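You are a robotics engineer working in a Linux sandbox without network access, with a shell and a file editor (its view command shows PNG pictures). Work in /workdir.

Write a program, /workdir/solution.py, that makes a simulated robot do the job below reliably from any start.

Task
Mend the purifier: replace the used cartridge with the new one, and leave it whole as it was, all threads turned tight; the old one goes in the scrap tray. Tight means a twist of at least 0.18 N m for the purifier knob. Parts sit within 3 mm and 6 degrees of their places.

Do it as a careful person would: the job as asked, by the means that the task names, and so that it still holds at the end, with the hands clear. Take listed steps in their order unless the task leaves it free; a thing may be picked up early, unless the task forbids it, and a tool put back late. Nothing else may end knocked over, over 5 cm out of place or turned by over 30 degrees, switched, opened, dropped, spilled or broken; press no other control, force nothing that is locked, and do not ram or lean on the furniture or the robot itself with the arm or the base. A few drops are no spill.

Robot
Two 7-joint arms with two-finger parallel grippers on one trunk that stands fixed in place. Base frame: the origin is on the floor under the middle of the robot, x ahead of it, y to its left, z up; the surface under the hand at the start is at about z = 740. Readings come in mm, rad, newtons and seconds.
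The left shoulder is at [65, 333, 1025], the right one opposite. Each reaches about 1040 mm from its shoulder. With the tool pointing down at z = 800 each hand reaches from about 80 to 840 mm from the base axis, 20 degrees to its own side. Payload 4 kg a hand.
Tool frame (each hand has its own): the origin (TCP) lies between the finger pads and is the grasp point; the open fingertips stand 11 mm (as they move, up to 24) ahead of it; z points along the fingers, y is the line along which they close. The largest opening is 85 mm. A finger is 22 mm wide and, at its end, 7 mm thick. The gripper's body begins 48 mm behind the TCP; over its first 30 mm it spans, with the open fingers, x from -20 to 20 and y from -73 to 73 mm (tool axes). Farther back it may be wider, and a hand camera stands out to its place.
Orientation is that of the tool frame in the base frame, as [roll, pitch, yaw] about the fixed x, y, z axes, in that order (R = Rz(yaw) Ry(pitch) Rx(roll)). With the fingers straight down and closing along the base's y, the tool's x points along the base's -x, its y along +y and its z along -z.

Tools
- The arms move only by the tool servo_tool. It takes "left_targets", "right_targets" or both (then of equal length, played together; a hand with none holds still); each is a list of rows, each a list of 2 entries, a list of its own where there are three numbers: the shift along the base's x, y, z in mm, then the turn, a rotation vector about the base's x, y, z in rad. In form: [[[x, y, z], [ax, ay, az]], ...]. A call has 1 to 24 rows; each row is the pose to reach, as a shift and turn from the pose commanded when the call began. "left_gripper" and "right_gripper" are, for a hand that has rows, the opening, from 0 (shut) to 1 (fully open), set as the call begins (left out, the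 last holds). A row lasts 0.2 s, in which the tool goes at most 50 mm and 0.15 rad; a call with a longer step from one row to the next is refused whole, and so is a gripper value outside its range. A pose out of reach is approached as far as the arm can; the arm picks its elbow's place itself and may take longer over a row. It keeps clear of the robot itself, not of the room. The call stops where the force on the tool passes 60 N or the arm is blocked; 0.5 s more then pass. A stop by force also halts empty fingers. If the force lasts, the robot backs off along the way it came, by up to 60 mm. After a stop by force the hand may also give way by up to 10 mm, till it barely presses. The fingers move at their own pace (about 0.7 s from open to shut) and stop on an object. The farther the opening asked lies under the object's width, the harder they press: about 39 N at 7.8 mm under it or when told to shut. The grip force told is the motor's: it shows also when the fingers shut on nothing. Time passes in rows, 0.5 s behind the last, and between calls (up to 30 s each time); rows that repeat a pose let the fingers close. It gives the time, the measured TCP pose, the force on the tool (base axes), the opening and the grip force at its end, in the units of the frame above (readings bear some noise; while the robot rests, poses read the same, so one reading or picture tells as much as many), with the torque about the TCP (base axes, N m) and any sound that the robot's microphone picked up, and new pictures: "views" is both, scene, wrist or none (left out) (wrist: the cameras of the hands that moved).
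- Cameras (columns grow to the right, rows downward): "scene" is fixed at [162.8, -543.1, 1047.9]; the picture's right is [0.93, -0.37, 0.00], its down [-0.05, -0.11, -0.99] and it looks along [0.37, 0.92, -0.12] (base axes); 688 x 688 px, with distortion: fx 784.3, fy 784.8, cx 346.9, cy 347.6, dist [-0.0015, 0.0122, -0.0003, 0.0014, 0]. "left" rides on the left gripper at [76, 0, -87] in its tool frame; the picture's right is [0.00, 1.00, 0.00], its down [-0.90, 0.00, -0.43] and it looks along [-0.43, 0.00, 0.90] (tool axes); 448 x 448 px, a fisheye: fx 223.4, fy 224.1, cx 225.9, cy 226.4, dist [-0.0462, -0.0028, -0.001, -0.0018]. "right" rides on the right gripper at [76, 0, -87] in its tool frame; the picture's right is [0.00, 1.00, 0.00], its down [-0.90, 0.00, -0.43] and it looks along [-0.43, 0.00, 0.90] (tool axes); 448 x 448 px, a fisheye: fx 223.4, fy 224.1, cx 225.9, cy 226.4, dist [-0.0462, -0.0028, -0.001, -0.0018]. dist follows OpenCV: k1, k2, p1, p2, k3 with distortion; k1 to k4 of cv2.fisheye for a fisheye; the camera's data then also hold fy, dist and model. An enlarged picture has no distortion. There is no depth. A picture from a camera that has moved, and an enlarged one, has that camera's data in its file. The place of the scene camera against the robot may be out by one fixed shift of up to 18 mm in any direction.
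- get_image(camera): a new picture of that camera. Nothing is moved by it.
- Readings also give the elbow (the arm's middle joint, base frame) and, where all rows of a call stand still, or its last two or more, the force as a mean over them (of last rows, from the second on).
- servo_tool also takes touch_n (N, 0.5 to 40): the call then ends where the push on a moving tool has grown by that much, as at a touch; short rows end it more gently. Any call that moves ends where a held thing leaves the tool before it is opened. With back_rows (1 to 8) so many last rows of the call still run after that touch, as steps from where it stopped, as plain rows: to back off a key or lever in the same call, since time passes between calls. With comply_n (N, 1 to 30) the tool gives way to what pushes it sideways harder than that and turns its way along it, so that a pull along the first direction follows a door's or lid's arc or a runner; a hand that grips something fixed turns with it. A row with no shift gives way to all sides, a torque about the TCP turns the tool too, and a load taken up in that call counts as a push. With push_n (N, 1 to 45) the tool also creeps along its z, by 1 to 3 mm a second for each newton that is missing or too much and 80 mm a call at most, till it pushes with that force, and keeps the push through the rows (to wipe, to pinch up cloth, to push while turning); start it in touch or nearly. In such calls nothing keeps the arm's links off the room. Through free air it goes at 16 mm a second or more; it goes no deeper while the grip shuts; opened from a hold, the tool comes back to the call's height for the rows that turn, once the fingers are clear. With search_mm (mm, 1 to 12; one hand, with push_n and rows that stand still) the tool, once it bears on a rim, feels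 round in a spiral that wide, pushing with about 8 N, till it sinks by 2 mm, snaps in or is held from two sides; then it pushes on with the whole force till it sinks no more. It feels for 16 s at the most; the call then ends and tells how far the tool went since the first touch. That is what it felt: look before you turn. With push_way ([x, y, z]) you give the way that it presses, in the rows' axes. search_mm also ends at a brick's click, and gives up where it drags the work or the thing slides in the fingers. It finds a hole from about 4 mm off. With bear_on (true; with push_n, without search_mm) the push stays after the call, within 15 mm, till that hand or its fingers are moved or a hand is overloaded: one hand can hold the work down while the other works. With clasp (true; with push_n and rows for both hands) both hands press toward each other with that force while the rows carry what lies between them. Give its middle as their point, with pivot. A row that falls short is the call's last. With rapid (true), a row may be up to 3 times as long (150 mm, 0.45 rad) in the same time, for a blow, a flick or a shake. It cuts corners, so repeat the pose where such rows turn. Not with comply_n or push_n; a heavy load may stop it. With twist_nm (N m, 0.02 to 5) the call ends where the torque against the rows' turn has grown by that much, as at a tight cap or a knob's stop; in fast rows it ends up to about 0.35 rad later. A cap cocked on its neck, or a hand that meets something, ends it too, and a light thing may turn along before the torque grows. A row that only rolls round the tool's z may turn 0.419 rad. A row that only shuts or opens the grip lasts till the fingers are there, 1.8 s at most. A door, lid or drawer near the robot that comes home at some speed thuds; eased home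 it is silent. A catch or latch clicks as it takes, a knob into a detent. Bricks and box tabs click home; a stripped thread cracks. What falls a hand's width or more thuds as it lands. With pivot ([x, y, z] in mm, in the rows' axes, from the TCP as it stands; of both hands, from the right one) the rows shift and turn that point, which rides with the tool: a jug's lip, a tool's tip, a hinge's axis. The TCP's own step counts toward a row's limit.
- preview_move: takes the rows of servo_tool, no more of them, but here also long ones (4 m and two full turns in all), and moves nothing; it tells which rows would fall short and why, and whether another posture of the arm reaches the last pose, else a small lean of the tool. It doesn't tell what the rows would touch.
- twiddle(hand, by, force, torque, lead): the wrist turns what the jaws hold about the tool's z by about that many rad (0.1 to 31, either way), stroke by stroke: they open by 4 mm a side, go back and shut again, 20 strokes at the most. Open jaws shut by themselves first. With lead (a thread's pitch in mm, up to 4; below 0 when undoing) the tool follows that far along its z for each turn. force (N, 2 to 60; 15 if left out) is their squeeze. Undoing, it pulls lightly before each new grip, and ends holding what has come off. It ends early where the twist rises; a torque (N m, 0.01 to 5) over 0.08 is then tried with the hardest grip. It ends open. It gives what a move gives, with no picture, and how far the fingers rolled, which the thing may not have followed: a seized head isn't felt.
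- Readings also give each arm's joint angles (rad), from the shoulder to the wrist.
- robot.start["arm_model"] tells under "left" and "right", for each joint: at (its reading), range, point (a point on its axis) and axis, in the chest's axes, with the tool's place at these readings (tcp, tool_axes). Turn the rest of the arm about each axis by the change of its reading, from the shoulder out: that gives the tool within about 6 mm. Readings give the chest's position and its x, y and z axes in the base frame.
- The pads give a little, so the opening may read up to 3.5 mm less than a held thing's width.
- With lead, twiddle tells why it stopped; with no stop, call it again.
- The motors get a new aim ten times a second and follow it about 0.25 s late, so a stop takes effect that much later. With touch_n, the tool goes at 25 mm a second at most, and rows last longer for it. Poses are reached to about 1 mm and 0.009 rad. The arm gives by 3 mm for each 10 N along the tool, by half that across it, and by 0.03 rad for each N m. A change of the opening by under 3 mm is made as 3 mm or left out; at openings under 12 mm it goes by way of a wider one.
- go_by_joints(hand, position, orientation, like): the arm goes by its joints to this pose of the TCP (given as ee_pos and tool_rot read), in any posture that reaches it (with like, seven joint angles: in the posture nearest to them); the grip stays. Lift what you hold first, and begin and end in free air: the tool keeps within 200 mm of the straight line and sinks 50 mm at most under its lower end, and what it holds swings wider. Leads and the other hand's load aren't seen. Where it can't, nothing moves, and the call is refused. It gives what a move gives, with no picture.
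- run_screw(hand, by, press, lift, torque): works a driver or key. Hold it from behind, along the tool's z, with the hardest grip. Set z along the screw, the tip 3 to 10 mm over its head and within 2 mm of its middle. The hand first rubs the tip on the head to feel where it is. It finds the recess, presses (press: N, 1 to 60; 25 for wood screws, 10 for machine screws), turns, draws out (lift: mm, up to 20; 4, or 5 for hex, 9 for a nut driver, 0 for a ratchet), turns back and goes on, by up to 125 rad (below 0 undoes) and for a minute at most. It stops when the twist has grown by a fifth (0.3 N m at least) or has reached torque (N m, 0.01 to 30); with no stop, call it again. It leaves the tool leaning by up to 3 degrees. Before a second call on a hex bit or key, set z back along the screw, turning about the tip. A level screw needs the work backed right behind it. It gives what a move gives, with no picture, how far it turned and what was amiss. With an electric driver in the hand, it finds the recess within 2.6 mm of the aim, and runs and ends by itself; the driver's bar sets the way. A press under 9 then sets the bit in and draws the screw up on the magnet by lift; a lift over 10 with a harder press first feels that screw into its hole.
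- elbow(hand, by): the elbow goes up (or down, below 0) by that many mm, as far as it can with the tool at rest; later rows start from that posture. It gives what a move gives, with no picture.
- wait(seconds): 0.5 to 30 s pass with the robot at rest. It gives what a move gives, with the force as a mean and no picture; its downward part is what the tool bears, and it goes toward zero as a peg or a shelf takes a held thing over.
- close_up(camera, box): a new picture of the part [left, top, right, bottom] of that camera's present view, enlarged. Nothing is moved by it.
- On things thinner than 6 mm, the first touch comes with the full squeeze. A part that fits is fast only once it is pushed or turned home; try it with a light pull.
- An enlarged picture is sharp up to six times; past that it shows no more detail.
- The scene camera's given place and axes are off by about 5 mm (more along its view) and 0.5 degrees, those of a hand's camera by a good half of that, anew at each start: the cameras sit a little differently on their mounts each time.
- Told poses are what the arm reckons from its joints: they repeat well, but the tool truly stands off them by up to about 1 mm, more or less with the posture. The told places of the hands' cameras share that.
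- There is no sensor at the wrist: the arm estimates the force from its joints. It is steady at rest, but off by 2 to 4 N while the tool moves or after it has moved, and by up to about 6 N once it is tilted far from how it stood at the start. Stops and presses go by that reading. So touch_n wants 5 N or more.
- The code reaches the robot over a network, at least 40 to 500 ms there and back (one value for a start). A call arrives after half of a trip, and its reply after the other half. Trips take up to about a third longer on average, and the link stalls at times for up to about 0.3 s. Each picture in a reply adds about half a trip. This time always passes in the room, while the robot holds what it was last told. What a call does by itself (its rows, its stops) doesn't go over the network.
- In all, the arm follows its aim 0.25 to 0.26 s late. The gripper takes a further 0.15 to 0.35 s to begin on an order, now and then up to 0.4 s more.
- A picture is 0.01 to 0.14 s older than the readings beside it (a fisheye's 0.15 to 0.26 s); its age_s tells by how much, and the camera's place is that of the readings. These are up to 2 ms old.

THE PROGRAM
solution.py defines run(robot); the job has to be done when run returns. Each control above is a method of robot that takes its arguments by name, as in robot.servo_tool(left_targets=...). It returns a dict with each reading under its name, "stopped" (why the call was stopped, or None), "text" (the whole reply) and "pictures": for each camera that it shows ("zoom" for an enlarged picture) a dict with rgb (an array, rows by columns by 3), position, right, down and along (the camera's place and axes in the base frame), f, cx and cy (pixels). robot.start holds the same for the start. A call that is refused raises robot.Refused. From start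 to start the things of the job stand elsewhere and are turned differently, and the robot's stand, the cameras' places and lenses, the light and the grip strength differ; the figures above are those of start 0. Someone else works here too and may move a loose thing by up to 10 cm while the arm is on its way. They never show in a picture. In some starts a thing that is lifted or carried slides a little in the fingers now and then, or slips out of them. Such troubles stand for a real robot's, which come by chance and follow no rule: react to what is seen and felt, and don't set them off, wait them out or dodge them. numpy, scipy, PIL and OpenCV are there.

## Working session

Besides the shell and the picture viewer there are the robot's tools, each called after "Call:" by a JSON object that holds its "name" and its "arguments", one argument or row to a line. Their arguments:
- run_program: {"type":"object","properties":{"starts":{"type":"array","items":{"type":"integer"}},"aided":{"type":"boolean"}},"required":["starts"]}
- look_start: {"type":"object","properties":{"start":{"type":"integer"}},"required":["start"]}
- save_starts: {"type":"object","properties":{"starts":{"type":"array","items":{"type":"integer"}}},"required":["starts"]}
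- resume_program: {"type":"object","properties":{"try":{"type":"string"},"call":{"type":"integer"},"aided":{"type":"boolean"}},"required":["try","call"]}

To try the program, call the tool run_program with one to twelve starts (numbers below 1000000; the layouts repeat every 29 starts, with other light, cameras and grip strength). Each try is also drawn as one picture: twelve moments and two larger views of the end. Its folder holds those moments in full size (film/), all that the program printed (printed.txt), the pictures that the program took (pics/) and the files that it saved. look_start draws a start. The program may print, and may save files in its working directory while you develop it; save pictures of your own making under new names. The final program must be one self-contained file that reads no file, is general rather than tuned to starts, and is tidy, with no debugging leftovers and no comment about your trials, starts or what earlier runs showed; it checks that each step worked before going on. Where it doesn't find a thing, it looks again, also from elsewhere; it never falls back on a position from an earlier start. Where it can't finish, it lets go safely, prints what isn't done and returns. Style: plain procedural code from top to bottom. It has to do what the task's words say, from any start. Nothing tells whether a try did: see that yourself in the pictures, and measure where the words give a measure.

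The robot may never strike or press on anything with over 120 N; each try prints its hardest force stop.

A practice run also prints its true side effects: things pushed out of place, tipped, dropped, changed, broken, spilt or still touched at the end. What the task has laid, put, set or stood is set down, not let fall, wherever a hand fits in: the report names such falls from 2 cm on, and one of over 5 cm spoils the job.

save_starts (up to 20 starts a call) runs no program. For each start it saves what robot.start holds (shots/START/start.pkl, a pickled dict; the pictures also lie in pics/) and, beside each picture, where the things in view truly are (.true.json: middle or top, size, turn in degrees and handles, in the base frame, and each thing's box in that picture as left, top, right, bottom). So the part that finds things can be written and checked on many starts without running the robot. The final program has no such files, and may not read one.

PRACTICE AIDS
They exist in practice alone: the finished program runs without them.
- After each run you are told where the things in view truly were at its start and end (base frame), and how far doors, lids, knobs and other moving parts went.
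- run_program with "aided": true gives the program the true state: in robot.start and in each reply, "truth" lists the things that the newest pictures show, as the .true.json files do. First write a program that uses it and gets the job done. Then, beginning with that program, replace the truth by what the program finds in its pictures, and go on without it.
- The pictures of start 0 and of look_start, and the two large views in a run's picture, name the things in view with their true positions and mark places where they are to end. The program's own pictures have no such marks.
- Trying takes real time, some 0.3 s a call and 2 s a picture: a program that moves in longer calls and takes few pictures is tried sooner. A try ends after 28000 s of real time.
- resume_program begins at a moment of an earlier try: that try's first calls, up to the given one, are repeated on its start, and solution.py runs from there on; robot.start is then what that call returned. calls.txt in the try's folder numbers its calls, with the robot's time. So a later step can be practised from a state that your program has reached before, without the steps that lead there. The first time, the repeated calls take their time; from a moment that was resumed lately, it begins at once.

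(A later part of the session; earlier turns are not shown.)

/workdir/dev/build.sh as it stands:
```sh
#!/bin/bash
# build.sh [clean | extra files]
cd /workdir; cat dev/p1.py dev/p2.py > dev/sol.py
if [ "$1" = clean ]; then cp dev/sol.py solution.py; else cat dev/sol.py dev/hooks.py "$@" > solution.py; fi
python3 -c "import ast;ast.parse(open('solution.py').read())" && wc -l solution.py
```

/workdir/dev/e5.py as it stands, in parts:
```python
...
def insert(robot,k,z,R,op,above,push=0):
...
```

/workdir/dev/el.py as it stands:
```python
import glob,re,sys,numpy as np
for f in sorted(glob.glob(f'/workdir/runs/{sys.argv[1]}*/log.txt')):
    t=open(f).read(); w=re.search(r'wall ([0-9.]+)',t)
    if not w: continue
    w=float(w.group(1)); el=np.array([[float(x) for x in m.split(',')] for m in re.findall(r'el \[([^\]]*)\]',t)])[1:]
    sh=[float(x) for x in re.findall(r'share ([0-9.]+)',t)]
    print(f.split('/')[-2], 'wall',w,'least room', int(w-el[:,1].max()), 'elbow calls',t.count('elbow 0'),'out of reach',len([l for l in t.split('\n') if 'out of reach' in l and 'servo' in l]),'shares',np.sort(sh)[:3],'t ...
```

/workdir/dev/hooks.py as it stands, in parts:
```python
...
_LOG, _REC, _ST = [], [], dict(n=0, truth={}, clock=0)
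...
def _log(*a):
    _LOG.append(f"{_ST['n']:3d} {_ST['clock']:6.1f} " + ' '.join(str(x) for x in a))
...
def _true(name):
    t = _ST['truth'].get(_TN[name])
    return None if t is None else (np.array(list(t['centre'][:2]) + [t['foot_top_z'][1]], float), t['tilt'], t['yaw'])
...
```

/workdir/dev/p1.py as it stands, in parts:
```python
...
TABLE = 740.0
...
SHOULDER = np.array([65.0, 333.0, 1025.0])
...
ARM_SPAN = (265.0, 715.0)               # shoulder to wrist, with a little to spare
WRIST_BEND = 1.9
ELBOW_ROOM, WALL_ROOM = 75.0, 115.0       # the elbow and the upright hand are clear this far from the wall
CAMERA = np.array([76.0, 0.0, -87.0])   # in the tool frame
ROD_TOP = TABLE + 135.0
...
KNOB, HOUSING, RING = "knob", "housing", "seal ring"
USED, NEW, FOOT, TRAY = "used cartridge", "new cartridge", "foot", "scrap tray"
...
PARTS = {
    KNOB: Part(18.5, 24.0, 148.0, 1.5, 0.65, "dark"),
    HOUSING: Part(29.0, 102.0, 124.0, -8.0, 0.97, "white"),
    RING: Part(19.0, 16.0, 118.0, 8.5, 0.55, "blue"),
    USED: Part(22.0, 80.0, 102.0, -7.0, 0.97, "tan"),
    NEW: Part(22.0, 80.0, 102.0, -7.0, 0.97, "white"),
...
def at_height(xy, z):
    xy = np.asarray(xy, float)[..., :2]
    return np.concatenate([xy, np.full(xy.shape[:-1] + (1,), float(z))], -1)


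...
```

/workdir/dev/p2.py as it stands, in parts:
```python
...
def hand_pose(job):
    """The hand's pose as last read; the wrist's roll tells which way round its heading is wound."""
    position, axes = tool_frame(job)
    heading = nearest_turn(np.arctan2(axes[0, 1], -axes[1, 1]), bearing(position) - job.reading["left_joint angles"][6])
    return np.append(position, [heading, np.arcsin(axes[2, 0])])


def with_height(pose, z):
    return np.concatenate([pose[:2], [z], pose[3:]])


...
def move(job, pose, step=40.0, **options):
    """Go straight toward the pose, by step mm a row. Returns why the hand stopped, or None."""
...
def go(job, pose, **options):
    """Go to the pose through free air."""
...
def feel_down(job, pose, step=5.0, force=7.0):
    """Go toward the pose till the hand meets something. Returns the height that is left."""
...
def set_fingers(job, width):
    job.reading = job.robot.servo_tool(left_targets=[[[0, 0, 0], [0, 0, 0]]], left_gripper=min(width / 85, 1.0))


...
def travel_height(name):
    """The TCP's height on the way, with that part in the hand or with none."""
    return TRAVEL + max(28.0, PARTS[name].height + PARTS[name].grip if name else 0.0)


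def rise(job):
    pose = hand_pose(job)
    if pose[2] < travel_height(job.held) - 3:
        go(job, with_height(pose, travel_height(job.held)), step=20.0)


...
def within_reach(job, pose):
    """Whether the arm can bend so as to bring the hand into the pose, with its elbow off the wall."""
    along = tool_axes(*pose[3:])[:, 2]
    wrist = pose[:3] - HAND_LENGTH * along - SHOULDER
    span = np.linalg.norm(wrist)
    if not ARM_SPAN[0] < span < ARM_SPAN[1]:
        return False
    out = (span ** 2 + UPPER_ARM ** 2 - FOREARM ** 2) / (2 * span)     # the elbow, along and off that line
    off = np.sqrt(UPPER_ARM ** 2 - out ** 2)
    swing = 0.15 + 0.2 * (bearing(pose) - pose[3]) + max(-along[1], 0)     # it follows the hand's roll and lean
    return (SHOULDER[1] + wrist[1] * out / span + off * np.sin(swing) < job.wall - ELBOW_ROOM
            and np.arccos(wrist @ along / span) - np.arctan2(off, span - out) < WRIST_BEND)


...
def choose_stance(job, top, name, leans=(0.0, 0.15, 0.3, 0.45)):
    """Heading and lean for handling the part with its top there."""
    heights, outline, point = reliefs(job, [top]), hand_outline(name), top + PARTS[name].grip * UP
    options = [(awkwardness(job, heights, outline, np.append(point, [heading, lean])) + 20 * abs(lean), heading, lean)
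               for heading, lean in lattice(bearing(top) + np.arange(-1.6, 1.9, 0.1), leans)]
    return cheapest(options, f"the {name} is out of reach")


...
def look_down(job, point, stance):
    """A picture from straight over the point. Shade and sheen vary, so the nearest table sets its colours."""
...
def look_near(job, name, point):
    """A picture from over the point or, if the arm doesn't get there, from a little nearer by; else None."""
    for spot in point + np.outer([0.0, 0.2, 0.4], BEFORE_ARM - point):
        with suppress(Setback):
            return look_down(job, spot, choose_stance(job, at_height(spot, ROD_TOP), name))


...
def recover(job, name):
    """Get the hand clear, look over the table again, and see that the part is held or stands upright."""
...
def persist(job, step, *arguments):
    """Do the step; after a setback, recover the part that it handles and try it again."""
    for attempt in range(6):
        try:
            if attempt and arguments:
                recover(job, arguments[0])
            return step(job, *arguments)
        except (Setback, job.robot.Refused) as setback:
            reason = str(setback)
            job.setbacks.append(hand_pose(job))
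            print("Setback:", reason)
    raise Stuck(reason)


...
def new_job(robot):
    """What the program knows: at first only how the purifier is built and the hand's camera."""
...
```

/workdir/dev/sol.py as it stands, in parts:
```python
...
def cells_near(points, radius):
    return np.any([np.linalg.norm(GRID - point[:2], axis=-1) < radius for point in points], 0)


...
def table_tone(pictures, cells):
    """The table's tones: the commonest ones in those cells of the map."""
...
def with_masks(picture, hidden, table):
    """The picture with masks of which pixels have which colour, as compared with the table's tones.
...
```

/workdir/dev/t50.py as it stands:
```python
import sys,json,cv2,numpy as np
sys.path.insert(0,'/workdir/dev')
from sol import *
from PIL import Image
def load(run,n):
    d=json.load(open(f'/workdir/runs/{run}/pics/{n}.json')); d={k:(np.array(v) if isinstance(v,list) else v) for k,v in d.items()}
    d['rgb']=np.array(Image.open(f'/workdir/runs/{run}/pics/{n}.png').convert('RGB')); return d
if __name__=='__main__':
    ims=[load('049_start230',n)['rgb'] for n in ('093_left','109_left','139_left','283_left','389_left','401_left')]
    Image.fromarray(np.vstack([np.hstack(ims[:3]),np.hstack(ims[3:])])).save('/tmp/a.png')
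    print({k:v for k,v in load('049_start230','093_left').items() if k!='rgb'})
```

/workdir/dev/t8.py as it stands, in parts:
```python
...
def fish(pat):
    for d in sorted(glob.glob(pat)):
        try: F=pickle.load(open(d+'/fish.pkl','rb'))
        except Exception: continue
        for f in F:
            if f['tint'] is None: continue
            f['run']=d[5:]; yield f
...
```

Call:
{"name": "run_program", "arguments": {
  "starts": [1038,1039,1045,1043],
  "aided": true
}}

```text
start 1038: the program ran to its end; ended at 843 s after 458 calls; force stops 0; side effects: none; picture: runs/062_start1038/film.png
truly, at the start (base frame, mm): purifier foot middle [380.0, 131.0, 808.0], turned -141.0 degrees; new cartridge middle [530.0, 332.0, 780.0], turned -96.0 degrees; purifier housing middle [377.0, 149.0, 813.0], turned -141.0 degrees; purifier knob middle [377.0, 149.0, 876.0], turned -141.0 degrees; scrap tray top [516.0, 445.0, 744.0], turned -79.0 degrees; scrap tray middle [516.0, 445.0, 755.0], turned -79.0 degrees; water basin middle [397.0, -65.0, 760.0], turned -90.0 degrees; noodle strainer middle [569.0, -65.0, 761.0], turned -90.0 degrees; battery middle [507.0, -160.0, 765.0], turned -90.0 degrees; water pump middle [347.0, -195.0, 766.0], turned -90.0 degrees; battery cover middle [442.0, -195.0, 755.0], turned -90.0 degrees; battery middle [507.0, -230.0, 765.0], turned -90.0 degrees; dipping cup middle [582.0, -168.0, 762.0], turned -90.0 degrees
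truly, at the end (base frame, mm): purifier foot middle [380.0, 131.0, 808.0], turned -141.0 degrees; new cartridge middle [519.0, 239.0, 780.0], turned -7.0 degrees; purifier housing middle [377.0, 149.0, 813.0], turned -141.0 degrees; purifier knob middle [377.0, 149.0, 876.0], turned -141.0 degrees; scrap tray top [516.0, 445.0, 744.0], turned -79.0 degrees; scrap tray middle [516.0, 445.0, 755.0], turned -79.0 degrees; leaflet middle [731.0, 248.0, 873.0], turned -88.0 degrees; water basin middle [397.0, -65.0, 760.0], turned -90.0 degrees; battery cover middle [442.0, -195.0, 755.0], turned -90.0 degrees; water pump middle [347.0, -195.0, 766.0], turned -90.0 degrees; noodle strainer middle [569.0, -65.0, 761.0], turned -90.0 degrees; battery middle [507.0, -230.0, 765.0], turned -90.0 degrees; battery middle [507.0, -160.0, 765.0], turned -90.0 degrees; pump spout middle [578.0, -237.0, 753.0], turned 80.0 degrees; dipping cup middle [582.0, -168.0, 762.0], turned -90.0 degrees
laid 279 445 -0.1 recovered 118 (array([540., 183., 820.]), 180, 119.0)
laid 259 382 -0.3 Setback the new cartridge slipped out of the fingers
laid 259 382 -0.3 recovered 265 (array([519., 239., 820.]), 0, -7.0)
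no arm contact

start 1039: the program ran to its end; ended at 320 s after 166 calls; force stops 0; side effects: none; picture: runs/062_start1039/film.png
truly, at the start (base frame, mm): purifier foot middle [388.0, 61.0, 808.0], turned -114.0 degrees; new cartridge middle [496.0, 250.0, 780.0], turned -101.0 degrees; purifier housing middle [377.0, 74.0, 813.0], turned -114.0 degrees; purifier knob middle [377.0, 74.0, 876.0], turned -114.0 degrees; scrap tray top [472.0, 392.0, 744.0], turned -177.0 degrees; water basin middle [397.0, -115.0, 760.0], turned -90.0 degrees; battery middle [507.0, -210.0, 765.0], turned -90.0 degrees; water pump middle [347.0, -245.0, 766.0], turned -90.0 degrees; noodle strainer middle [569.0, -115.0, 761.0], turned -90.0 degrees; battery cover middle [442.0, -245.0, 755.0], turned -90.0 degrees; battery middle [507.0, -280.0, 765.0], turned -90.0 degrees; dipping cup middle [582.0, -218.0, 762.0], turned -90.0 degrees; scrap tray middle [472.0, 392.0, 755.0], turned -177.0 degrees; pump spout middle [578.0, -286.0, 753.0], turned 80.0 degrees
truly, at the end (base frame, mm): purifier foot middle [388.0, 61.0, 808.0], turned -114.0 degrees; new cartridge middle [439.0, 224.0, 780.0], turned -92.0 degrees; purifier housing middle [377.0, 74.0, 813.0], turned -114.0 degrees; purifier knob middle [377.0, 74.0, 876.0], turned -114.0 degrees; scrap tray top [472.0, 392.0, 744.0], turned -177.0 degrees; scrap tray middle [472.0, 392.0, 755.0], turned -177.0 degrees; water basin middle [397.0, -115.0, 760.0], turned -90.0 degrees; battery cover middle [442.0, -245.0, 755.0], turned -90.0 degrees; water pump middle [347.0, -245.0, 766.0], turned -90.0 degrees; battery middle [507.0, -280.0, 765.0], turned -90.0 degrees; leaflet middle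 [747.0, 200.0, 873.0], turned -95.0 degrees; battery middle [507.0, -210.0, 765.0], turned -90.0 degrees; noodle strainer middle [569.0, -115.0, 761.0], turned -90.0 degrees; pump spout middle [578.0, -286.0, 753.0], turned 80.0 degrees; dipping cup middle [582.0, -218.0, 762.0], turned -90.0 degrees
laid 281 266 0.2 recovered 109 None
 in run
    try: _run(_Robot(robot))
         ~~~~^^^^^^^^^^^^^^^
  File "solution.py", line 1348, in _run
    _lay(job, NEW, x, y, h)
    ~~~~^^^^^^^^^^^^^^^^^^^
  File "solution.py", line 1324, in _lay
    pick_up(job, name)
    ~~~~~~~^^^^^^^^^^^
  File "solution.py", line 841, in pick_up
    reach_round(job, name, choose_stance(job, place_of(job, name), name))
    ~~~~~~~~~~~^^^^^^^^^^^^^^^^^^^^^^^^^^^^^^^^^^^^^^^^^^^^^^^^^^^^^^^^^^
  File "solution.py", line 825, in reach_round
    job.hold, job.lean = see_between_fingers(job, name, stance[1])
                         ~~~~~~~~~~~~~~~~~~~^^^^^^^^^^^^^^^^^^^^^^
  File "solution.py", line 1275, in w
    try: r = g(*a, **k)
             ~^^^^^^^^^
  File "solution.py", line 812, in see_between_fingers
    raise Setback(f"the {name} doesn't show between the fingers")
<run_path>.Setback: the new cartridge doesn't show between the fingers

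no arm contact

start 1045: the program ran to its end; ended at 62 s after 40 calls; force stops 0; side effects: none; picture: runs/062_start1045/film.png
truly, at the start (base frame, mm): purifier foot middle [433.0, 45.0, 808.0], turned -78.0 degrees; new cartridge middle [564.0, 280.0, 780.0], turned -88.0 degrees; purifier housing middle [416.0, 50.0, 813.0], turned -78.0 degrees; purifier knob middle [416.0, 50.0, 876.0], turned -78.0 degrees; scrap tray top [517.0, 376.0, 744.0], turned 30.0 degrees; water basin middle [397.0, -115.0, 760.0], turned -90.0 degrees; battery middle [507.0, -210.0, 765.0], turned -90.0 degrees; noodle strainer middle [569.0, -115.0, 761.0], turned -90.0 degrees; scrap tray middle [517.0, 376.0, 755.0], turned 30.0 degrees; battery cover middle [442.0, -245.0, 755.0], turned -90.0 degrees; dipping cup middle [582.0, -218.0, 762.0], turned -90.0 degrees; battery middle [507.0, -280.0, 765.0], turned -90.0 degrees; water pump middle [347.0, -245.0, 766.0], turned -90.0 degrees; pump spout middle [578.0, -287.0, 753.0], turned 80.0 degrees; leaflet middle [715.0, 193.0, 873.0], turned -89.0 degrees
truly, at the end (base frame, mm): purifier foot middle [433.0, 45.0, 808.0], turned -78.0 degrees; new cartridge middle [563.0, 278.0, 780.0], turned -72.0 degrees; purifier housing middle [416.0, 50.0, 813.0], turned -78.0 degrees; purifier knob middle [416.0, 50.0, 876.0], turned -78.0 degrees; scrap tray top [517.0, 376.0, 744.0], turned 30.0 degrees; scrap tray middle [517.0, 376.0, 755.0], turned 30.0 degrees; leaflet middle [715.0, 193.0, 873.0], turned -89.0 degrees; battery cover middle [442.0, -245.0, 755.0], turned -90.0 degrees; water pump middle [347.0, -245.0, 766.0], turned -90.0 degrees; battery middle [507.0, -280.0, 765.0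], turned -90.0 degrees; battery middle [507.0, -210.0, 765.0], turned -90.0 degrees; water basin middle [397.0, -115.0, 760.0], turned -90.0 degrees; pump spout middle [578.0, -287.0, 753.0], turned 80.0 degrees; noodle strainer middle [569.0, -115.0, 761.0], turned -90.0 degrees; dipping cup middle [582.0, -218.0, 762.0], turned -90.0 degrees
Traceback (most recent call last):
  File "solution.py", line 1306, in run
    try: _run(_Robot(robot))
         ~~~~^^^^^^^^^^^^^^^
  File "solution.py", line 1348, in _run
    _lay(job, NEW, x, y, h)
    ~~~~^^^^^^^^^^^^^^^^^^^
  File "solution.py", line 1324, in _lay
    pick_up(job, name)
    ~~~~~~~^^^^^^^^^^^
  File "solution.py", line 846, in pick_up
    rise(job)
    ~~~~^^^^^
  File "solution.py", line 526, in rise
    go(job, with_height(pose, travel_height(job.held)), step=20.0)
    ~~^^^^^^^^^^^^^^^^^^^^^^^^^^^^^^^^^^^^^^^^^^^^^^^^^^^^^^^^^^^^
  File "solution.py", line 1275, in w
    try: r = g(*a, **k)
             ~^^^^^^^^^
  File "solution.py", line 490, in go
    stopped = move(job, pose, **options)
  File "solution.py", line 483, in move
    raise Setback(f"the {job.held} slipped out of the fingers")
<run_path>.Setback: the new cartridge slipped out of the fingers

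no arm contact

start 1043: the program ran to its end; ended at 607 s after 335 calls; force stops 0; side effects: none; picture: runs/062_start1043/film.png
truly, at the start (base frame, mm): purifier foot middle [583.0, 151.0, 808.0], turned -82.0 degrees; new cartridge middle [554.0, 375.0, 780.0], turned -87.0 degrees; purifier housing middle [567.0, 157.0, 813.0], turned -82.0 degrees; purifier knob middle [567.0, 157.0, 876.0], turned -82.0 degrees; scrap tray top [453.0, 415.0, 744.0], turned 19.0 degrees; tall post middle [547.0, -588.0, 811.0], turned -90.0 degrees; tall post middle [592.0, -588.0, 811.0], turned -90.0 degrees; medium post middle [502.0, -588.0, 791.0], turned -90.0 degrees; medium post middle [457.0, -588.0, 791.0], turned -90.0 degrees; post rack middle [502.0, -588.0, 751.0], turned -90.0 degrees; scrap tray middle [453.0, 415.0, 755.0], turned 19.0 degrees; leaflet middle [816.0, -390.0, 873.0], turned -90.0 degrees
truly, at the end (base frame, mm): purifier foot middle [583.0, 151.0, 808.0], turned -82.0 degrees; new cartridge middle [415.0, 214.0, 780.0], turned -171.0 degrees; purifier housing middle [567.0, 157.0, 813.0], turned -82.0 degrees; purifier knob middle [567.0, 157.0, 876.0], turned -82.0 degrees; scrap tray top [453.0, 415.0, 744.0], turned 19.0 degrees; water basin middle [447.0, -15.0, 760.0], turned -90.0 degrees; scrap tray middle [453.0, 415.0, 755.0], turned 19.0 degrees; water pump middle [397.0, -145.0, 766.0], turned -90.0 degrees; noodle strainer middle [619.0, -15.0, 761.0], turned -90.0 degrees; battery middle [557.0, -110.0, 765.0], turned -90.0 degrees; battery cover middle [492.0, -145.0, 755.0], turned -90.0 degrees; battery middle [557.0, -180.0, 765.0], turned -90.0 degrees; medium post middle [457.0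, -588.0, 791.0], turned -90.0 degrees
laid 317 191 -1.3 Setback the fingers met something over the new cartridge
laid 317 191 -1.3 recovered 132 (array([414., 194., 820.]), 180, -167.0)
laid 309 187 0.1 Setback the fingers met something over the new cartridge
laid 309 187 0.1 recovered 132 (array([415., 214., 820.]), 0, -171.0)
no arm contact
```

```bash
cd /workdir; F='s/.name.: .new cartridge., //; s/.size.: \[[0-9., ]*\], //; s/, .foot_top_z.*//'; echo 1039; grep -E "LAID|LYING|SHIFT|TOP|LOCATE|fit |STANCE|raised" runs/062_start1039/log.txt | sed "$F" | tail -22 | cut -c1-220; echo 1043; grep -E "LAID|LYING|SHIFT|TOP|TOUCH|met" runs/062_start1043/log.txt | sed "$F; s/ j \[.*//" | cut -c1-200;  echo 1038; grep -E "LAID|LYING|SHIFT|slipped" runs/062_start1038/log.txt | sed "$F; s/ j \[.*//" | cut -c1-200; python3 dev/el.py 062
```

```text
1039
 75  129.7 LYING new cartridge [247.51 259.82 762.  ] 8 1.04 {'centre': [251.0, 260.0, 762.0], 'yaw': -80.0, 'tilt': 90
 75  129.7 STANCE new cartridge [247.51 259.82 875.  ] [1.32 0.3 ]
 78  138.7 LYING new cartridge [251.72 259.55 762.  ] 10 1.04 {'centre': [251.0, 260.0, 762.0], 'yaw': -80.0, 'tilt': 90
 78  138.7 TOP toward 190
101  201.3 SHIFTED new cartridge [251.72 259.55 770.     0.17  -0.25] [534.   220.   770.     0.16  -0.25]
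115  218.9 STANCE new cartridge [381.5   88.14 842.  ] [-0.66  0.  ]
118  223.4   fit new cartridge  [-5.92  8.    9.12  0.  ] share 0.24 at [366.5   79.96 832.88] err (array([-166.5 , -142.04,   45.88]), 90)
123  228.1   fit new cartridge  [ 8.02 -2.29  7.03  0.  ] share 0.29 at [372.42  66.22 834.97] err (array([-160.58, -155.78,   47.97]), 90)
123  228.1 locate raised Setback the new cartridge doesn't show where it was
123  228.1 LYING new cartridge [533.39 221.26 762.  ] 10 1.04 {'centre': [533.0, 222.0, 762.0], 'yaw': -81.0, 'tilt': 90
123  228.1 STANCE new cartridge [533.39 221.26 875.  ] [-0.23  0.  ]
125  233.2 LYING new cartridge [533.05 221.01 762.  ] 10 1.05 {'centre': [533.0, 222.0, 762.0], 'yaw': -81.0, 'tilt': 90
125  233.2 TOP toward 190
143  284.2 SHIFTED new cartridge [508.4  216.82 770.     0.17   0.84] [363.   208.   805.    -0.2   -0.68]
157  303.3 STANCE new cartridge [358.77 208.77 820.  ] [-0.3  0. ]
160  306.7   fit new cartridge  [-0.44  0.04  0.28  0.  ] share 0.89 at [357.65 207.8  819.72] err None
160  306.7 LOCATE new cartridge [357.65 207.8  820.  ] true None
160  306.7 STANCE new cartridge [357.65 207.8  820.  ] [-0.3  0. ]
163  309.6   fit new cartridge  [-0.6   0.1  -0.24  0.  ] share 0.91 at [357.78 207.86 820.24] err None
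163  309.6 LOCATE new cartridge [357.78 207.86 820.  ] true None
166  318.7   fit new cartridge held [ -8.     0.8  -12.    -0.05] share 0.00 at [349.67 209.12 832.22] err (array([-89.33, -14.88,  12.22]), 180)
166  318.7 see_between_fingers raised Setback the new cartridge doesn't show between the fingers
1043
 46   86.5     servo 20 {'touch_n': 7.0} [317.0, 191.5, 803.6] [-3.134, 0.903, -1.251] F [2.6, -0.9, -0.9] Tz 0.05 w 44.1 27.9
 47   87.8     servo 10 {'touch_n': 7.0} [317.3, 191.6, 803.0] [3.138, 0.899, -1.259] F [0.5, -0.5, 0.1] Tz -0.11 w 44.1 27.6
 51   93.6 LAID 317.45676694726916 191.24672982867037 -1.2561718537500253
 74  120.3 LYING new cartridge [308.56 224.1  762.  ] -71 1.03 {'centre': [312.0, 222.0, 762.0], 'yaw': -162.0, 'tilt': 90
 76  125.3 LYING new cartridge [310.3  221.99 762.  ] -71 1.05 {'centre': [312.0, 222.0, 762.0], 'yaw': -162.0, 'tilt': 90
 76  125.3 TOP toward 109
 90  172.3     servo 24 {'touch_n': 7.0} [408.2, 183.3, 770.2] [3.142, -0.002, 0.393] F [-2.3, 1.9, -0.8] Tz -0.01 w 42.4 27.6
 91  173.7     servo 6 {'touch_n': 7.0} [408.2, 183.3, 770.2] [3.142, -0.002, 0.393] F [-2.0, 1.3, -1.4] Tz -0.04 w 42.4 27.6
 93  177.9 SHIFTED new cartridge [310.3  221.99 770.    -1.24   0.  ] [408.   184.   770.     0.39   0.  ]
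115  200.5 LYING new cartridge [404.16 182.31 762.  ] 22 1.03 {'centre': [409.0, 183.0, 761.0], 'yaw': -67.0, 'tilt': 90
117  205.2 LYING new cartridge [408.86 182.79 762.  ] 22 1.05 {'centre': [409.0, 183.0, 761.0], 'yaw': -67.0, 'tilt': 90
117  205.2 TOP toward 202
123  220.3 shift_part raised Setback the fingers met something over the new cartridge
147  247.9 LYING new cartridge [405.75 182.47 762.  ] 22 1.04 {'centre': [409.0, 183.0, 761.0], 'yaw': -67.0, 'tilt': 90
149  252.5 LYING new cartridge [408.93 182.52 762.  ] 21 1.05 {'centre': [409.0, 183.0, 761.0], 'yaw': -67.0, 'tilt': 90
149  252.5 TOP toward 201
164  305.3     servo 24 {'touch_n': 7.0} [410.0, 190.1, 807.6] [3.136, -0.843, 1.012] F [0.3, 1.1, -1.3] Tz -0.21 w 42.4 28.0
165  306.7     servo 18 {'touch_n': 7.0} [410.7, 189.3, 807.6] [-3.136, -0.843, 1.004] F [0.2, 0.0, -2.2] Tz -0.16 w 42.4 28.0
167  310.2 SHIFTED new cartridge [385.59 173.56 770.    -2.78  -0.68] [411.   190.   805.     1.01   0.84]
196  363.3     servo 20 {'touch_n': 7.0} [308.2, 187.0, 802.7] [-3.14, 0.897, 0.072] F [-0.8, -1.7, 2.5] Tz -0.22 w 43.1 27.4
197  364.9     servo 10 {'touch_n': 7.0} [308.3, 187.3, 792.5] [-3.141, 0.904, 0.07] F [0.4, 0.0, 2.5] Tz -0.09 w 42.4 25.9
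198  367.1     servo 8 {'touch_n': 7.0} [309.5, 187.2, 771.8] [-3.141, 0.908, 0.07] F [-0.5, -1.2, 4.4] Tz -0.1 w 42.4 25.5
199  368.4     servo 3 {'touch_n': 7.0} [309.6, 187.2, 771.8] [3.135, 0.904, 0.063] F [-0.5, -1.0, 4.0] Tz -0.23 w 42.4 26.0
203  374.4 LAID 308.65841143723617 187.04035317630786 0.07021223977659985
226  399.5 LYING new cartridge [270.52 182.32 762.  ] 2 0.99 {'centre': [280.0, 184.0, 761.0], 'yaw': -86.0, 'tilt': 90
228  404.4 LYING new cartridge [281.24 184.37 762.  ] 3 1.01 {'centre': [280.0, 184.0, 761.0], 'yaw': -86.0, 'tilt': 90
228  404.4 TOP toward 183
242  449.7     servo 24 {'touch_n': 7.0} [432.4, 240.4, 770.0] [-3.142, 0.001, 0.557] F [-0.9, -0.9, 1.4] Tz 0.01 w 42.4 27.5
243  451.1     servo 6 {'touch_n': 7.0} [432.5, 240.4, 770.0] [3.14, 0.001, 0.557] F [-0.1, -1.6, 1.3] Tz -0.01 w 42.4 27.9
245  455.1 SHIFTED new cartridge [281.24 184.37 770.     0.06   0.  ] [432.   241.   770.     0.55   0.  ]
267  477.7 LYING new cartridge [430.04 239.55 762.  ] 32 1.05 {'centre': [431.0, 239.0, 762.0], 'yaw': -58.0, 'tilt': 90
269  482.1 LYING new cartridge [430.92 238.85 762.  ] 32 1.05 {'centre': [431.0, 239.0, 762.0], 'yaw': -58.0, 'tilt': 90
269  482.1 TOP toward 212
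275  496.3 shift_part raised Setback the fingers met something over the new cartridge
299  524.1 LYING new cartridge [429.66 240.01 762.  ] 32 1.04 {'centre': [431.0, 239.0, 762.0], 'yaw': -58.0, 'tilt': 90
301  528.6 LYING new cartridge [430.7  238.47 762.  ] 33 1.05 {'centre': [431.0, 239.0, 762.0], 'yaw': -58.0, 'tilt': 90
301  528.6 TOP toward 213
316  582.0     servo 24 {'touch_n': 7.0} [413.9, 208.0, 807.7] [-3.136, -0.843, 1.456] F [1.8, -1.7, -0.4] Tz 0.06 w 42.4 27.6
317  583.4     servo 18 {'touch_n': 7.0} [413.7, 207.8, 807.6] [3.138, -0.847, 1.463] F [1.7, -1.4, -0.6] Tz 0.06 w 42.4 27.6
319  587.1 SHIFTED new cartridge [409.75 224.84 770.    -2.56  -0.68] [414.   208.   805.     1.46   0.84]
1038
 54   96.9 LAID 278.99811630473937 445.4098677097148 -0.1148911122265952
 77  121.5 LYING new cartridge [245.43 468.71 762.  ] 1 1.00 {'centre': [249.0, 472.0, 762.0], 'yaw': -98.0, 'tilt': 90
 82  133.7 LYING new cartridge [252.64 469.06 762.  ] -7 0.99 {'centre': [249.0, 472.0, 762.0], 'yaw': -98.0, 'tilt': 90
101  190.3 SHIFTED new cartridge [276.93 465.87 770.     3.01   0.5 ] [534.81 181.11 770.     2.12   0.5 ]
123  216.5 LYING new cartridge [515.28 200.75 762.  ] -59 1.04 {'centre': [515.0, 202.0, 762.0], 'yaw': -148.0, 'tilt': 90
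125  220.7 LYING new cartridge [515.13 202.26 762.  ] -58 1.05 {'centre': [515.0, 202.0, 762.0], 'yaw': -148.0, 'tilt': 90
152  289.4 SHIFTED new cartridge [501.88 223.46 770.     2.13  -0.68] [534.   187.   805.    -0.5    0.84]
193  356.5 LAID 258.5166009747688 381.64512036526054 -0.29235008256464456
216  381.4 LYING new cartridge [230.31 391.65 762.  ] -3 1.00 {'centre': [236.0, 388.0, 762.0], 'yaw': 74.0, 'tilt': 90
222  394.3 LYING new cartridge [220.4  395.07 762.  ] 15 0.85 {'centre': [236.0, 388.0, 762.0], 'yaw': 74.0, 'tilt': 90
254  446.7 LYING new cartridge [238.98 356.96 762.  ] -6 1.02 {'centre': [245.0, 356.0, 761.0], 'yaw': 84.0, 'tilt': 90
260  459.0 LYING new cartridge [227.54 350.69 762.  ] 34 0.96 {'centre': [245.0, 356.0, 761.0], 'yaw': 84.0, 'tilt': 90
292  508.7 LYING new cartridge [240.93 357.18 762.  ] -3 1.04 {'centre': [245.0, 356.0, 761.0], 'yaw': 84.0, 'tilt': 90
297  520.2 LYING new cartridge [246.96 352.   762.  ] 0 0.98 {'centre': [245.0, 356.0, 761.0], 'yaw': 84.0, 'tilt': 90
314  578.5 SHIFTED new cartridge [259.2  352.08 770.     0.01  -0.25] [553.56 268.15 770.     1.44  -0.25]
335  601.5 LYING new cartridge [552.82 256.91 762.  ] 83 1.04 {'centre': [552.0, 255.0, 761.0], 'yaw': 173.0, 'tilt': 90
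337  606.4 LYING new cartridge [552.34 255.18 762.  ] 83 1.05 {'centre': [552.0, 255.0, 761.0], 'yaw': 173.0, 'tilt': 90
351  650.5 shift_part raised Setback the new cartridge slipped out of the fingers
379  684.4 LYING new cartridge [568.75 117.35 762.  ] -74 1.03 {'centre': [568.0, 122.0, 762.0], 'yaw': -162.0, 'tilt': 90
381  689.3 LYING new cartridge [567.68 123.04 762.  ] -71 1.05 {'centre': [568.0, 122.0, 762.0], 'yaw': -162.0, 'tilt': 90
398  740.7 SHIFTED new cartridge [559.81 146.23 770.    -1.24   0.  ] [416.89 269.36 770.    -0.18   0.  ]
419  762.3 LYING new cartridge [442.03 272.15 762.  ] -11 1.05 {'centre': [443.0, 271.0, 762.0], 'yaw': -101.0, 'tilt': 90
421  766.6 LYING new cartridge [444.52 270.6  762.  ] -12 1.04 {'centre': [443.0, 271.0, 762.0], 'yaw': -101.0, 'tilt': 90
442  820.5 SHIFTED new cartridge [468.96 265.35 770.    -0.21  -0.68] [522.   232.   805.     1.78   0.84]
062_start1038 wall 544.0 least room 110 elbow calls 20 out of reach 0 shares [0.22 0.23 0.24] tight []
062_start1039 wall 487.0 least room 89 elbow calls 6 out of reach 0 shares [0.   0.24 0.27] tight []
062_start1043 wall 604.0 least room 242 elbow calls 0 out of reach 4 shares [0.17 0.19 0.2 ] tight []
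062_start1045 wall 484.0 least room 145 elbow calls 0 out of reach 0 shares [0.89 0.92 0.97] tight []
```

```bash
cd /workdir; sed 's/ F .* j / j /' runs/062_start1043/log.txt | awk '$1>=117 && $1<=126' | cut -c1-420; grep -E "STANCE" runs/062_start1038/log.txt | awk '$1>=216 && $1<=297'; cat dev/t57.py | head -30
```

```text
117  205.2 LYING new cartridge [408.86 182.79 762.  ] 22 1.05 {'name': 'new cartridge', 'centre': [409.0, 183.0, 761.0], 'size': [44.0, 44.0, 80.0], 'yaw': -67.0, 'tilt': 90, 'foot_top_z': [730.0, 792.0]}
117  205.2 TOP toward 202
117  205.2 PARK new cartridge [408.   160.   805.     1.33  -0.68]
118  207.4     servo 1 {'left_gripper': 0.7294117647058823} [334.6, 213.7, 925.0] [3.14, -0.002, -0.419] j [0.583, 0.141, 0.211, 2.149, -0.042, 0.853, 0.073] el [114.0, 300.9, 1441.1] 
119  208.6     servo 2  [334.6, 213.7, 925.0] [3.14, -0.002, -0.419] j [0.583, 0.141, 0.211, 2.149, -0.042, 0.853, 0.073] el [114.0, 300.9, 1441.1] 
120  211.2     servo 9  [385.9, 172.7, 924.9] [-3.14, 0.007, 0.391] j [0.693, 0.283, 0.314, 1.965, -0.112, 0.916, -0.714] el [154.9, 258.0, 1428.1] 
121  214.0     servo 9  [385.7, 173.9, 925.4] [-3.136, -0.845, 0.386] j [1.962, 0.555, 1.134, 2.41, 0.929, 0.403, -2.19] el [-17.9, 117.1, 1379.0] 
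122  219.2     servo 24 {'touch_n': 7.0} [385.8, 172.8, 842.1] [-3.136, -0.845, 0.384] j [1.607, 0.723, 0.646, 2.461, 1.58, 0.433, -3.058] el [55.9, 48.9, 1338.2] ["left hand out of reach, approached as far as the arm can: row 18 (row 18: the arm would meet the robot's body; short by 4.0 mm and 0.0 rad)"]
123  220.3     servo 16 {'touch_n': 7.0} [385.3, 172.0, 841.1] [-3.138, -0.845, 0.384] j [1.609, 0.726, 0.642, 2.457, 1.578, 0.433, -3.061] el [55.9, 48.0, 1337.0] ["left hand out of reach, approached as far as the arm can: row 1 (row 1: the arm would meet the robot's body; short by 4.0 mm and 0.0 rad)"]
123  220.3 shift_part raised Setback the fingers met something over the new cartridge
124  221.7     servo 1 {'left_gripper': 1.0} [385.3, 172.1, 841.1] [-3.136, -0.845, 0.384] j [1.607, 0.726, 0.642, 2.457, 1.578, 0.433, -3.061] el [55.9, 48.0, 1337.0] 
125  223.7     servo 6  [384.9, 172.4, 924.6] [-3.138, -0.843, 0.385] j [1.634, 0.394, 0.628, 2.4, 1.178, 0.665, -2.489] el [56.0, 164.8, 1412.0] 
126  226.5     servo 9  [385.6, 172.5, 925.1] [3.14, 0.0, 0.389] j [0.49, 0.274, 0.058, 1.965, -0.023, 0.901, -0.81] el [164.0, 281.1, 1429.9] 
216  381.4 STANCE new cartridge [230.31 391.65 875.  ] [2.14 0.45]
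245  438.1 STANCE new cartridge [360.82 145.52 842.  ] [-0.56  0.  ]
254  446.7 STANCE new cartridge [238.98 356.96 875.  ] [1.94 0.45]
284  501.2 STANCE new cartridge [384.02 157.31 842.  ] [-0.7  0. ]
292  508.7 STANCE new cartridge [240.93 357.18 875.  ] [1.84 0.45]
import pickle,sys
from t50 import *
np.set_printoptions(precision=2,suppress=True)
F=pickle.load(open('/workdir/runs/058_start230/fish.pkl','rb'))
S=[f['shot'] for f in F[:4]]; tone=table_tone([p for p,_ in S],WORK_AREA); P=[with_masks(*s,tone) for s in S]
front,wall=table_edges(P); free=map_of(P,'table')&(GRID[...,0]>=front)&(GRID[...,1]<=wall)
def show(p):
    m=p['masks']; o=np.zeros(m['seen'].shape+(3,),np.uint8)
    for k,c in dict(table=(0,140,0),white=(255,255,255),dark=(70,70,70),blue=(0,0,255),tan=(220,180,0),red=(255,0,0)).items(): o[m[k]>0]=c
    o[(m['table']>0)&(m['white']>0)]=(150,255,150)
    return o
A=[];B=[]
for n,name,xy in ((104,FOOT,(644,201)),(447,KNOB,(542,223))):
    f=[f for f in F if f['n']==n][0]; job=SimpleNamespace(places=f['places'],built=f['built'],free=free)
    p,o=f['shot']; job.places.setdefault(name,at_height(xy,764)); point=job.places[name]
    bare = job.free & ~cells_of_things(job, 10); distance = np.linalg.norm(GRID - point[:2], axis=-1)
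    near = bare & (distance <= np.sort(distance[bare])[:2000].max())
    t=table_tone([p],near); q=with_masks(p,o,t); c=project(p,at_height(xy,point[2])).astype(int)
    crop=lambda a: cv2.resize(a[max(c[1]-75,0):max(c[1]-75,0)+150,c[0]-75:c[0]+75],(330,330),interpolation=0)
    A.append(crop(p['rgb'])); B.append(crop(show(q)))
    print(n,name,point,t,[(l[0],'%.2f'%match([q],[l],np.array([xy]))[0]) for l in looks_of(job,name)], best_match([q],looks_of(job,name),cells_near([point],40)))
    for r,z in ((17,842),(30,762),(52,762)) if name==FOOT else ((7,764),(14,764),(26,764)):
        print('    ',r,np.percentile(sample(tones(p)-t,project(p,(np.array([*xy,z])+r*circle(16))[None]))[0],[10,50,90],axis=0).T.astype(float).round(2).tolist())
Image.fromarray(np.vstack([np.hstack(A),np.hstack(B)])).save('/tmp/a.png')
G=[f for f in F if 415<f['n']<424]; tone=table_tone([f['shot'][0] for f in G],WORK_AREA); Q=[with_masks(*f['shot'],tone) for f in G]
job=SimpleNamespace(places={KNOB:at_height((542,223),764)},built=[])
print([(l[0],'%.2f'%match(Q,[l],np.array([[542,223]]))[0]) for l in looks_of(job,KNOB)])
for q in Q[:2]:
    c=project(q,job.places[KNOB]).astype(int); A.append(crop(q['rgb'])); B.append(crop(show(q)))
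Image.fromarray(np.vstack([np.hstack(A),np.hstack(B)])).save('/tmp/a.png')
```

```bash
cd /workdir; sed 's/ F .* j / j /' runs/062_start1043/log.txt | awk '$1>=273 && $1<=275' | cut -c1-400; cat > dev/t62.py <<'EOF'
import sys,pickle,numpy as np,cv2
sys.path.insert(0,'dev')
from sol import *
def show(p):
    m=p['masks']; o=np.zeros(m['seen'].shape+(3,),np.uint8); o[m['seen']>0]=(90,0,90)
    for k,c in dict(table=(0,140,0),white=(255,255,255),dark=(70,70,70),blue=(0,0,255),tan=(220,180,0),red=(255,0,0)).items(): o[m[k]>0]=c
    return o
F=pickle.load(open(f'runs/{sys.argv[1]}/fish.pkl','rb')); A=[];B=[]
for n in map(int,sys.argv[2:]):
    f=[f for f in F if f['n']==n][0]; p,o=f['shot']
    t=table_tone([p],cells_near([np.array([330.,350])],70)); q=with_masks(p,o,t); A.append(p['rgb']); B.append(show(q))
cv2.imwrite('dev/a.png',np.vstack([np.hstack(A),np.hstack(B)])[...,::-1])
EOF
python3 dev/t62.py 062_start1038 222 260 297
```

```text
273  490.7     servo 9  [409.2, 225.0, 924.5] [-3.138, -0.846, 0.566] j [1.728, 0.52, 1.016, 2.384, 0.976, 0.478, -2.265] el [35.1, 118.2, 1387.0] 
274  495.3     servo 24 {'touch_n': 7.0} [409.5, 225.6, 835.1] [3.141, -0.84, 0.562] j [1.672, 0.923, 1.033, 2.45, 1.567, 0.08, -3.046] el [33.9, -8.1, 1273.9] ["left hand out of reach, approached as far as the arm can: row 19 (row 19: the arm would meet the robot's body; short by 5.0 mm and 0.0 rad)"]
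275  496.3     servo 15 {'touch_n': 7.0} [409.5, 225.5, 835.2] [-3.141, -0.839, 0.564] j [1.672, 0.923, 1.033, 2.45, 1.567, 0.08, -3.046] el [33.9, -8.1, 1273.9] ["left hand out of reach, approached as far as the arm can: row 1 (row 1: the arm would meet the robot's body; short by 5.0 mm and 0.0 rad)"]
275  496.3 shift_part raised Setback the fingers met something over the new cartridge
```

View /workdir/dev/a.png

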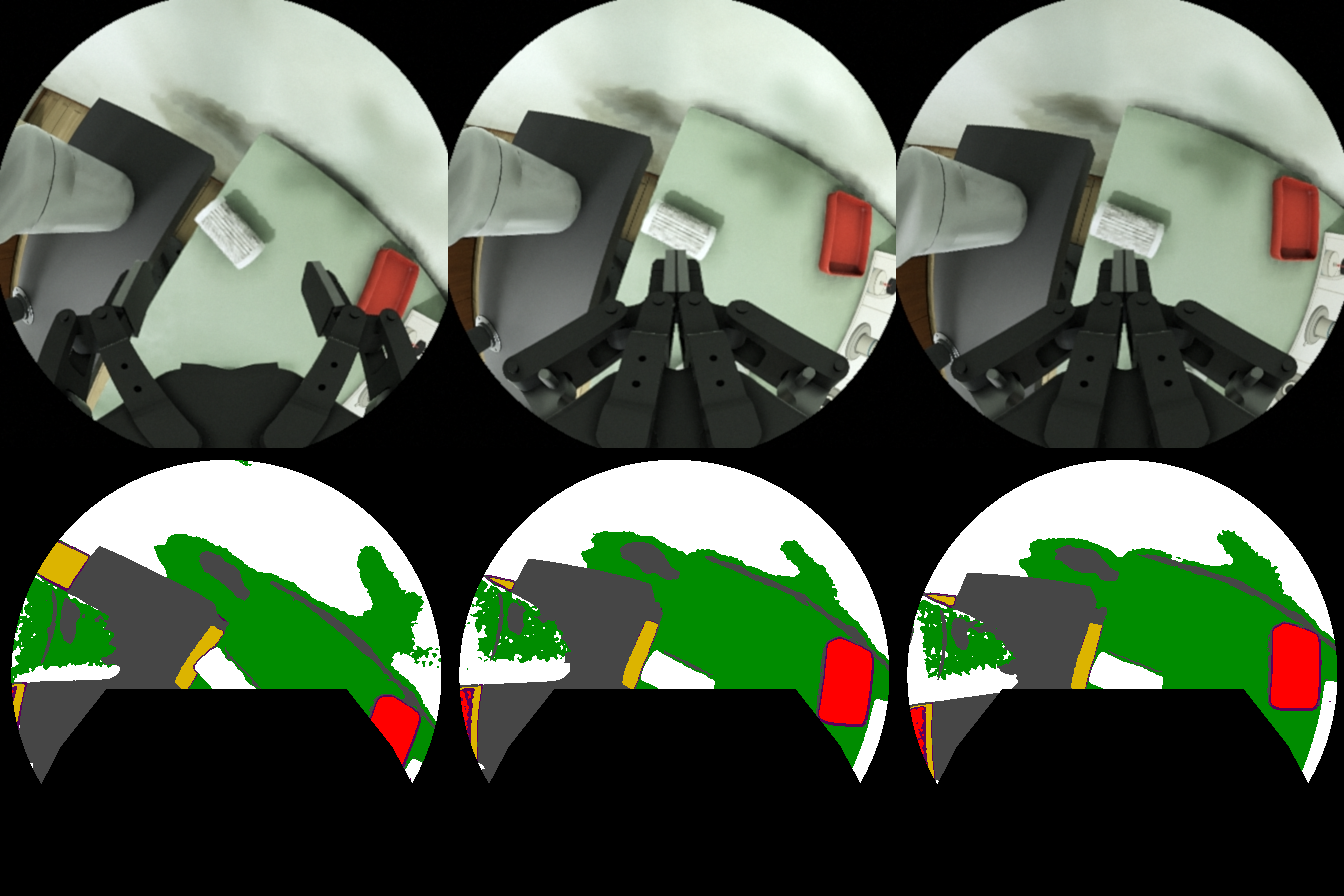

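```bash
cd /workdir; python3 - <<'EOF'
s=open('dev/p2.py').read()
s=s.replace("return look_down(job, spot, choose_stance(job, at_height(spot, ROD_TOP), name))","return look_down(job, spot, choose_stance(job, at_height(spot, ROD_TOP), name, [0.0]))")
s=s.replace("    if not ARM_SPAN[0] < span < ARM_SPAN[1]:\n","    if not ARM_SPAN[0] < span < ARM_SPAN[1] or np.linalg.norm((SHOULDER + wrist)[:2]) < TRUNK_ROOM:\n")
s=s.replace("for attempt in range(6):","for attempt in range(8):")
s=s.replace("from a little nearer by; else None.","from a little aside; else None.")
open('dev/p2.py','w').write(s)
s=open('dev/p1.py').read()
s=s.replace("ELBOW_ROOM, WALL_ROOM = 75.0, 115.0       # the elbow and the upright hand are clear this far from the wall\n",
"ELBOW_ROOM, WALL_ROOM = 75.0, 115.0     # what the elbow and the upright hand need from the wall\nTRUNK_ROOM = 250.0                      # what the wrist needs from the robot's middle\n")
open('dev/p1.py','w').write(s)
EOF
cat > dev/x63.py <<'EOF'

def _lay(job, name, x, y, h, push=False):
    persist(job, pick_up, name) if not job.held else None
    p = np.array([x, y, TABLE + 22, h, -0.9 if name != KNOB else -1.0])
    go(job, np.array([430, 300, travel_height(name), h, 0.0]))
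    go(job, np.array([430, 300, travel_height(name), h, p[4]]))
    go(job, with_height(p, travel_height(name)))
    feel_down(job, p)
    job.held = None; set_fingers(job, 85); rise(job)
    go(job, np.array([400, 300, travel_height(name), h, p[4]]))
    if push:
        set_fingers(job, 0)
        go(job, np.array([400, 300, travel_height(None), 1.57, 0.0]))
        go(job, np.array([x, y - 70, travel_height(None), 1.57, 0.85]))
        go(job, np.array([x, y - 70, TABLE + 34, 1.57, 0.85]))
        move(job, np.array([x, job.wall - 2 * PARTS[name].radius - 34, TABLE + 34, 1.57, 0.85]), step=2.0)
        rise(job)
    job.fell_from = np.array([x + 50, y - 60, 900.])
    job.robot.get_image(camera='left')
def _run(robot):
    job = new_job(robot)
    persist(job, get_ready); persist(job, find_things)
    rng = np.random.default_rng(int(robot.start['left_ee_pos'][0] * 10))
    name = KNOB if rng.random() < 0.5 else NEW
    if name == KNOB: persist(job, bring, KNOB, None)
    for k in range(2):
        for _ in range(2000):
            if k == 0: x, y, h = rng.uniform(job.front + 70, 640), job.wall - 100, rng.uniform(-0.2, 0.2)
            else: x, y, h = job.front + rng.uniform(45, 90), rng.uniform(120, job.wall - 90), rng.uniform(-1.3, 1.0)
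            if min(np.linalg.norm(p[:2] - q) - PARTS[n].radius for n, p in job.places.items() if n != name for q in ([x, y], [x, y - 80 * (k == 0)], [x + 60, y])) > 60 and within_reach(job, np.array([x, y, 800, h, -0.9])): break
        else: print('no spot'); continue
        try: _lay(job, name, x, y, h, k == 0)
        except Setback as e: print('lay', e)
        n0 = _ST['n']; _log('LAID', x, y, h); at = _true(name)
        for i in range(5):
            try: recover(job, name); print(name, 'laid', at, 'front', job.front, 'wall', job.wall, 'recovered', _ST['n'] - n0, _true(name)); break
            except Setback as e: print(name, 'laid', at, 'Setback', e); job.setbacks.append(hand_pose(job))
        else: return
EOF
dev/build.sh dev/x63.py
```

```text
1360 solution.py
```

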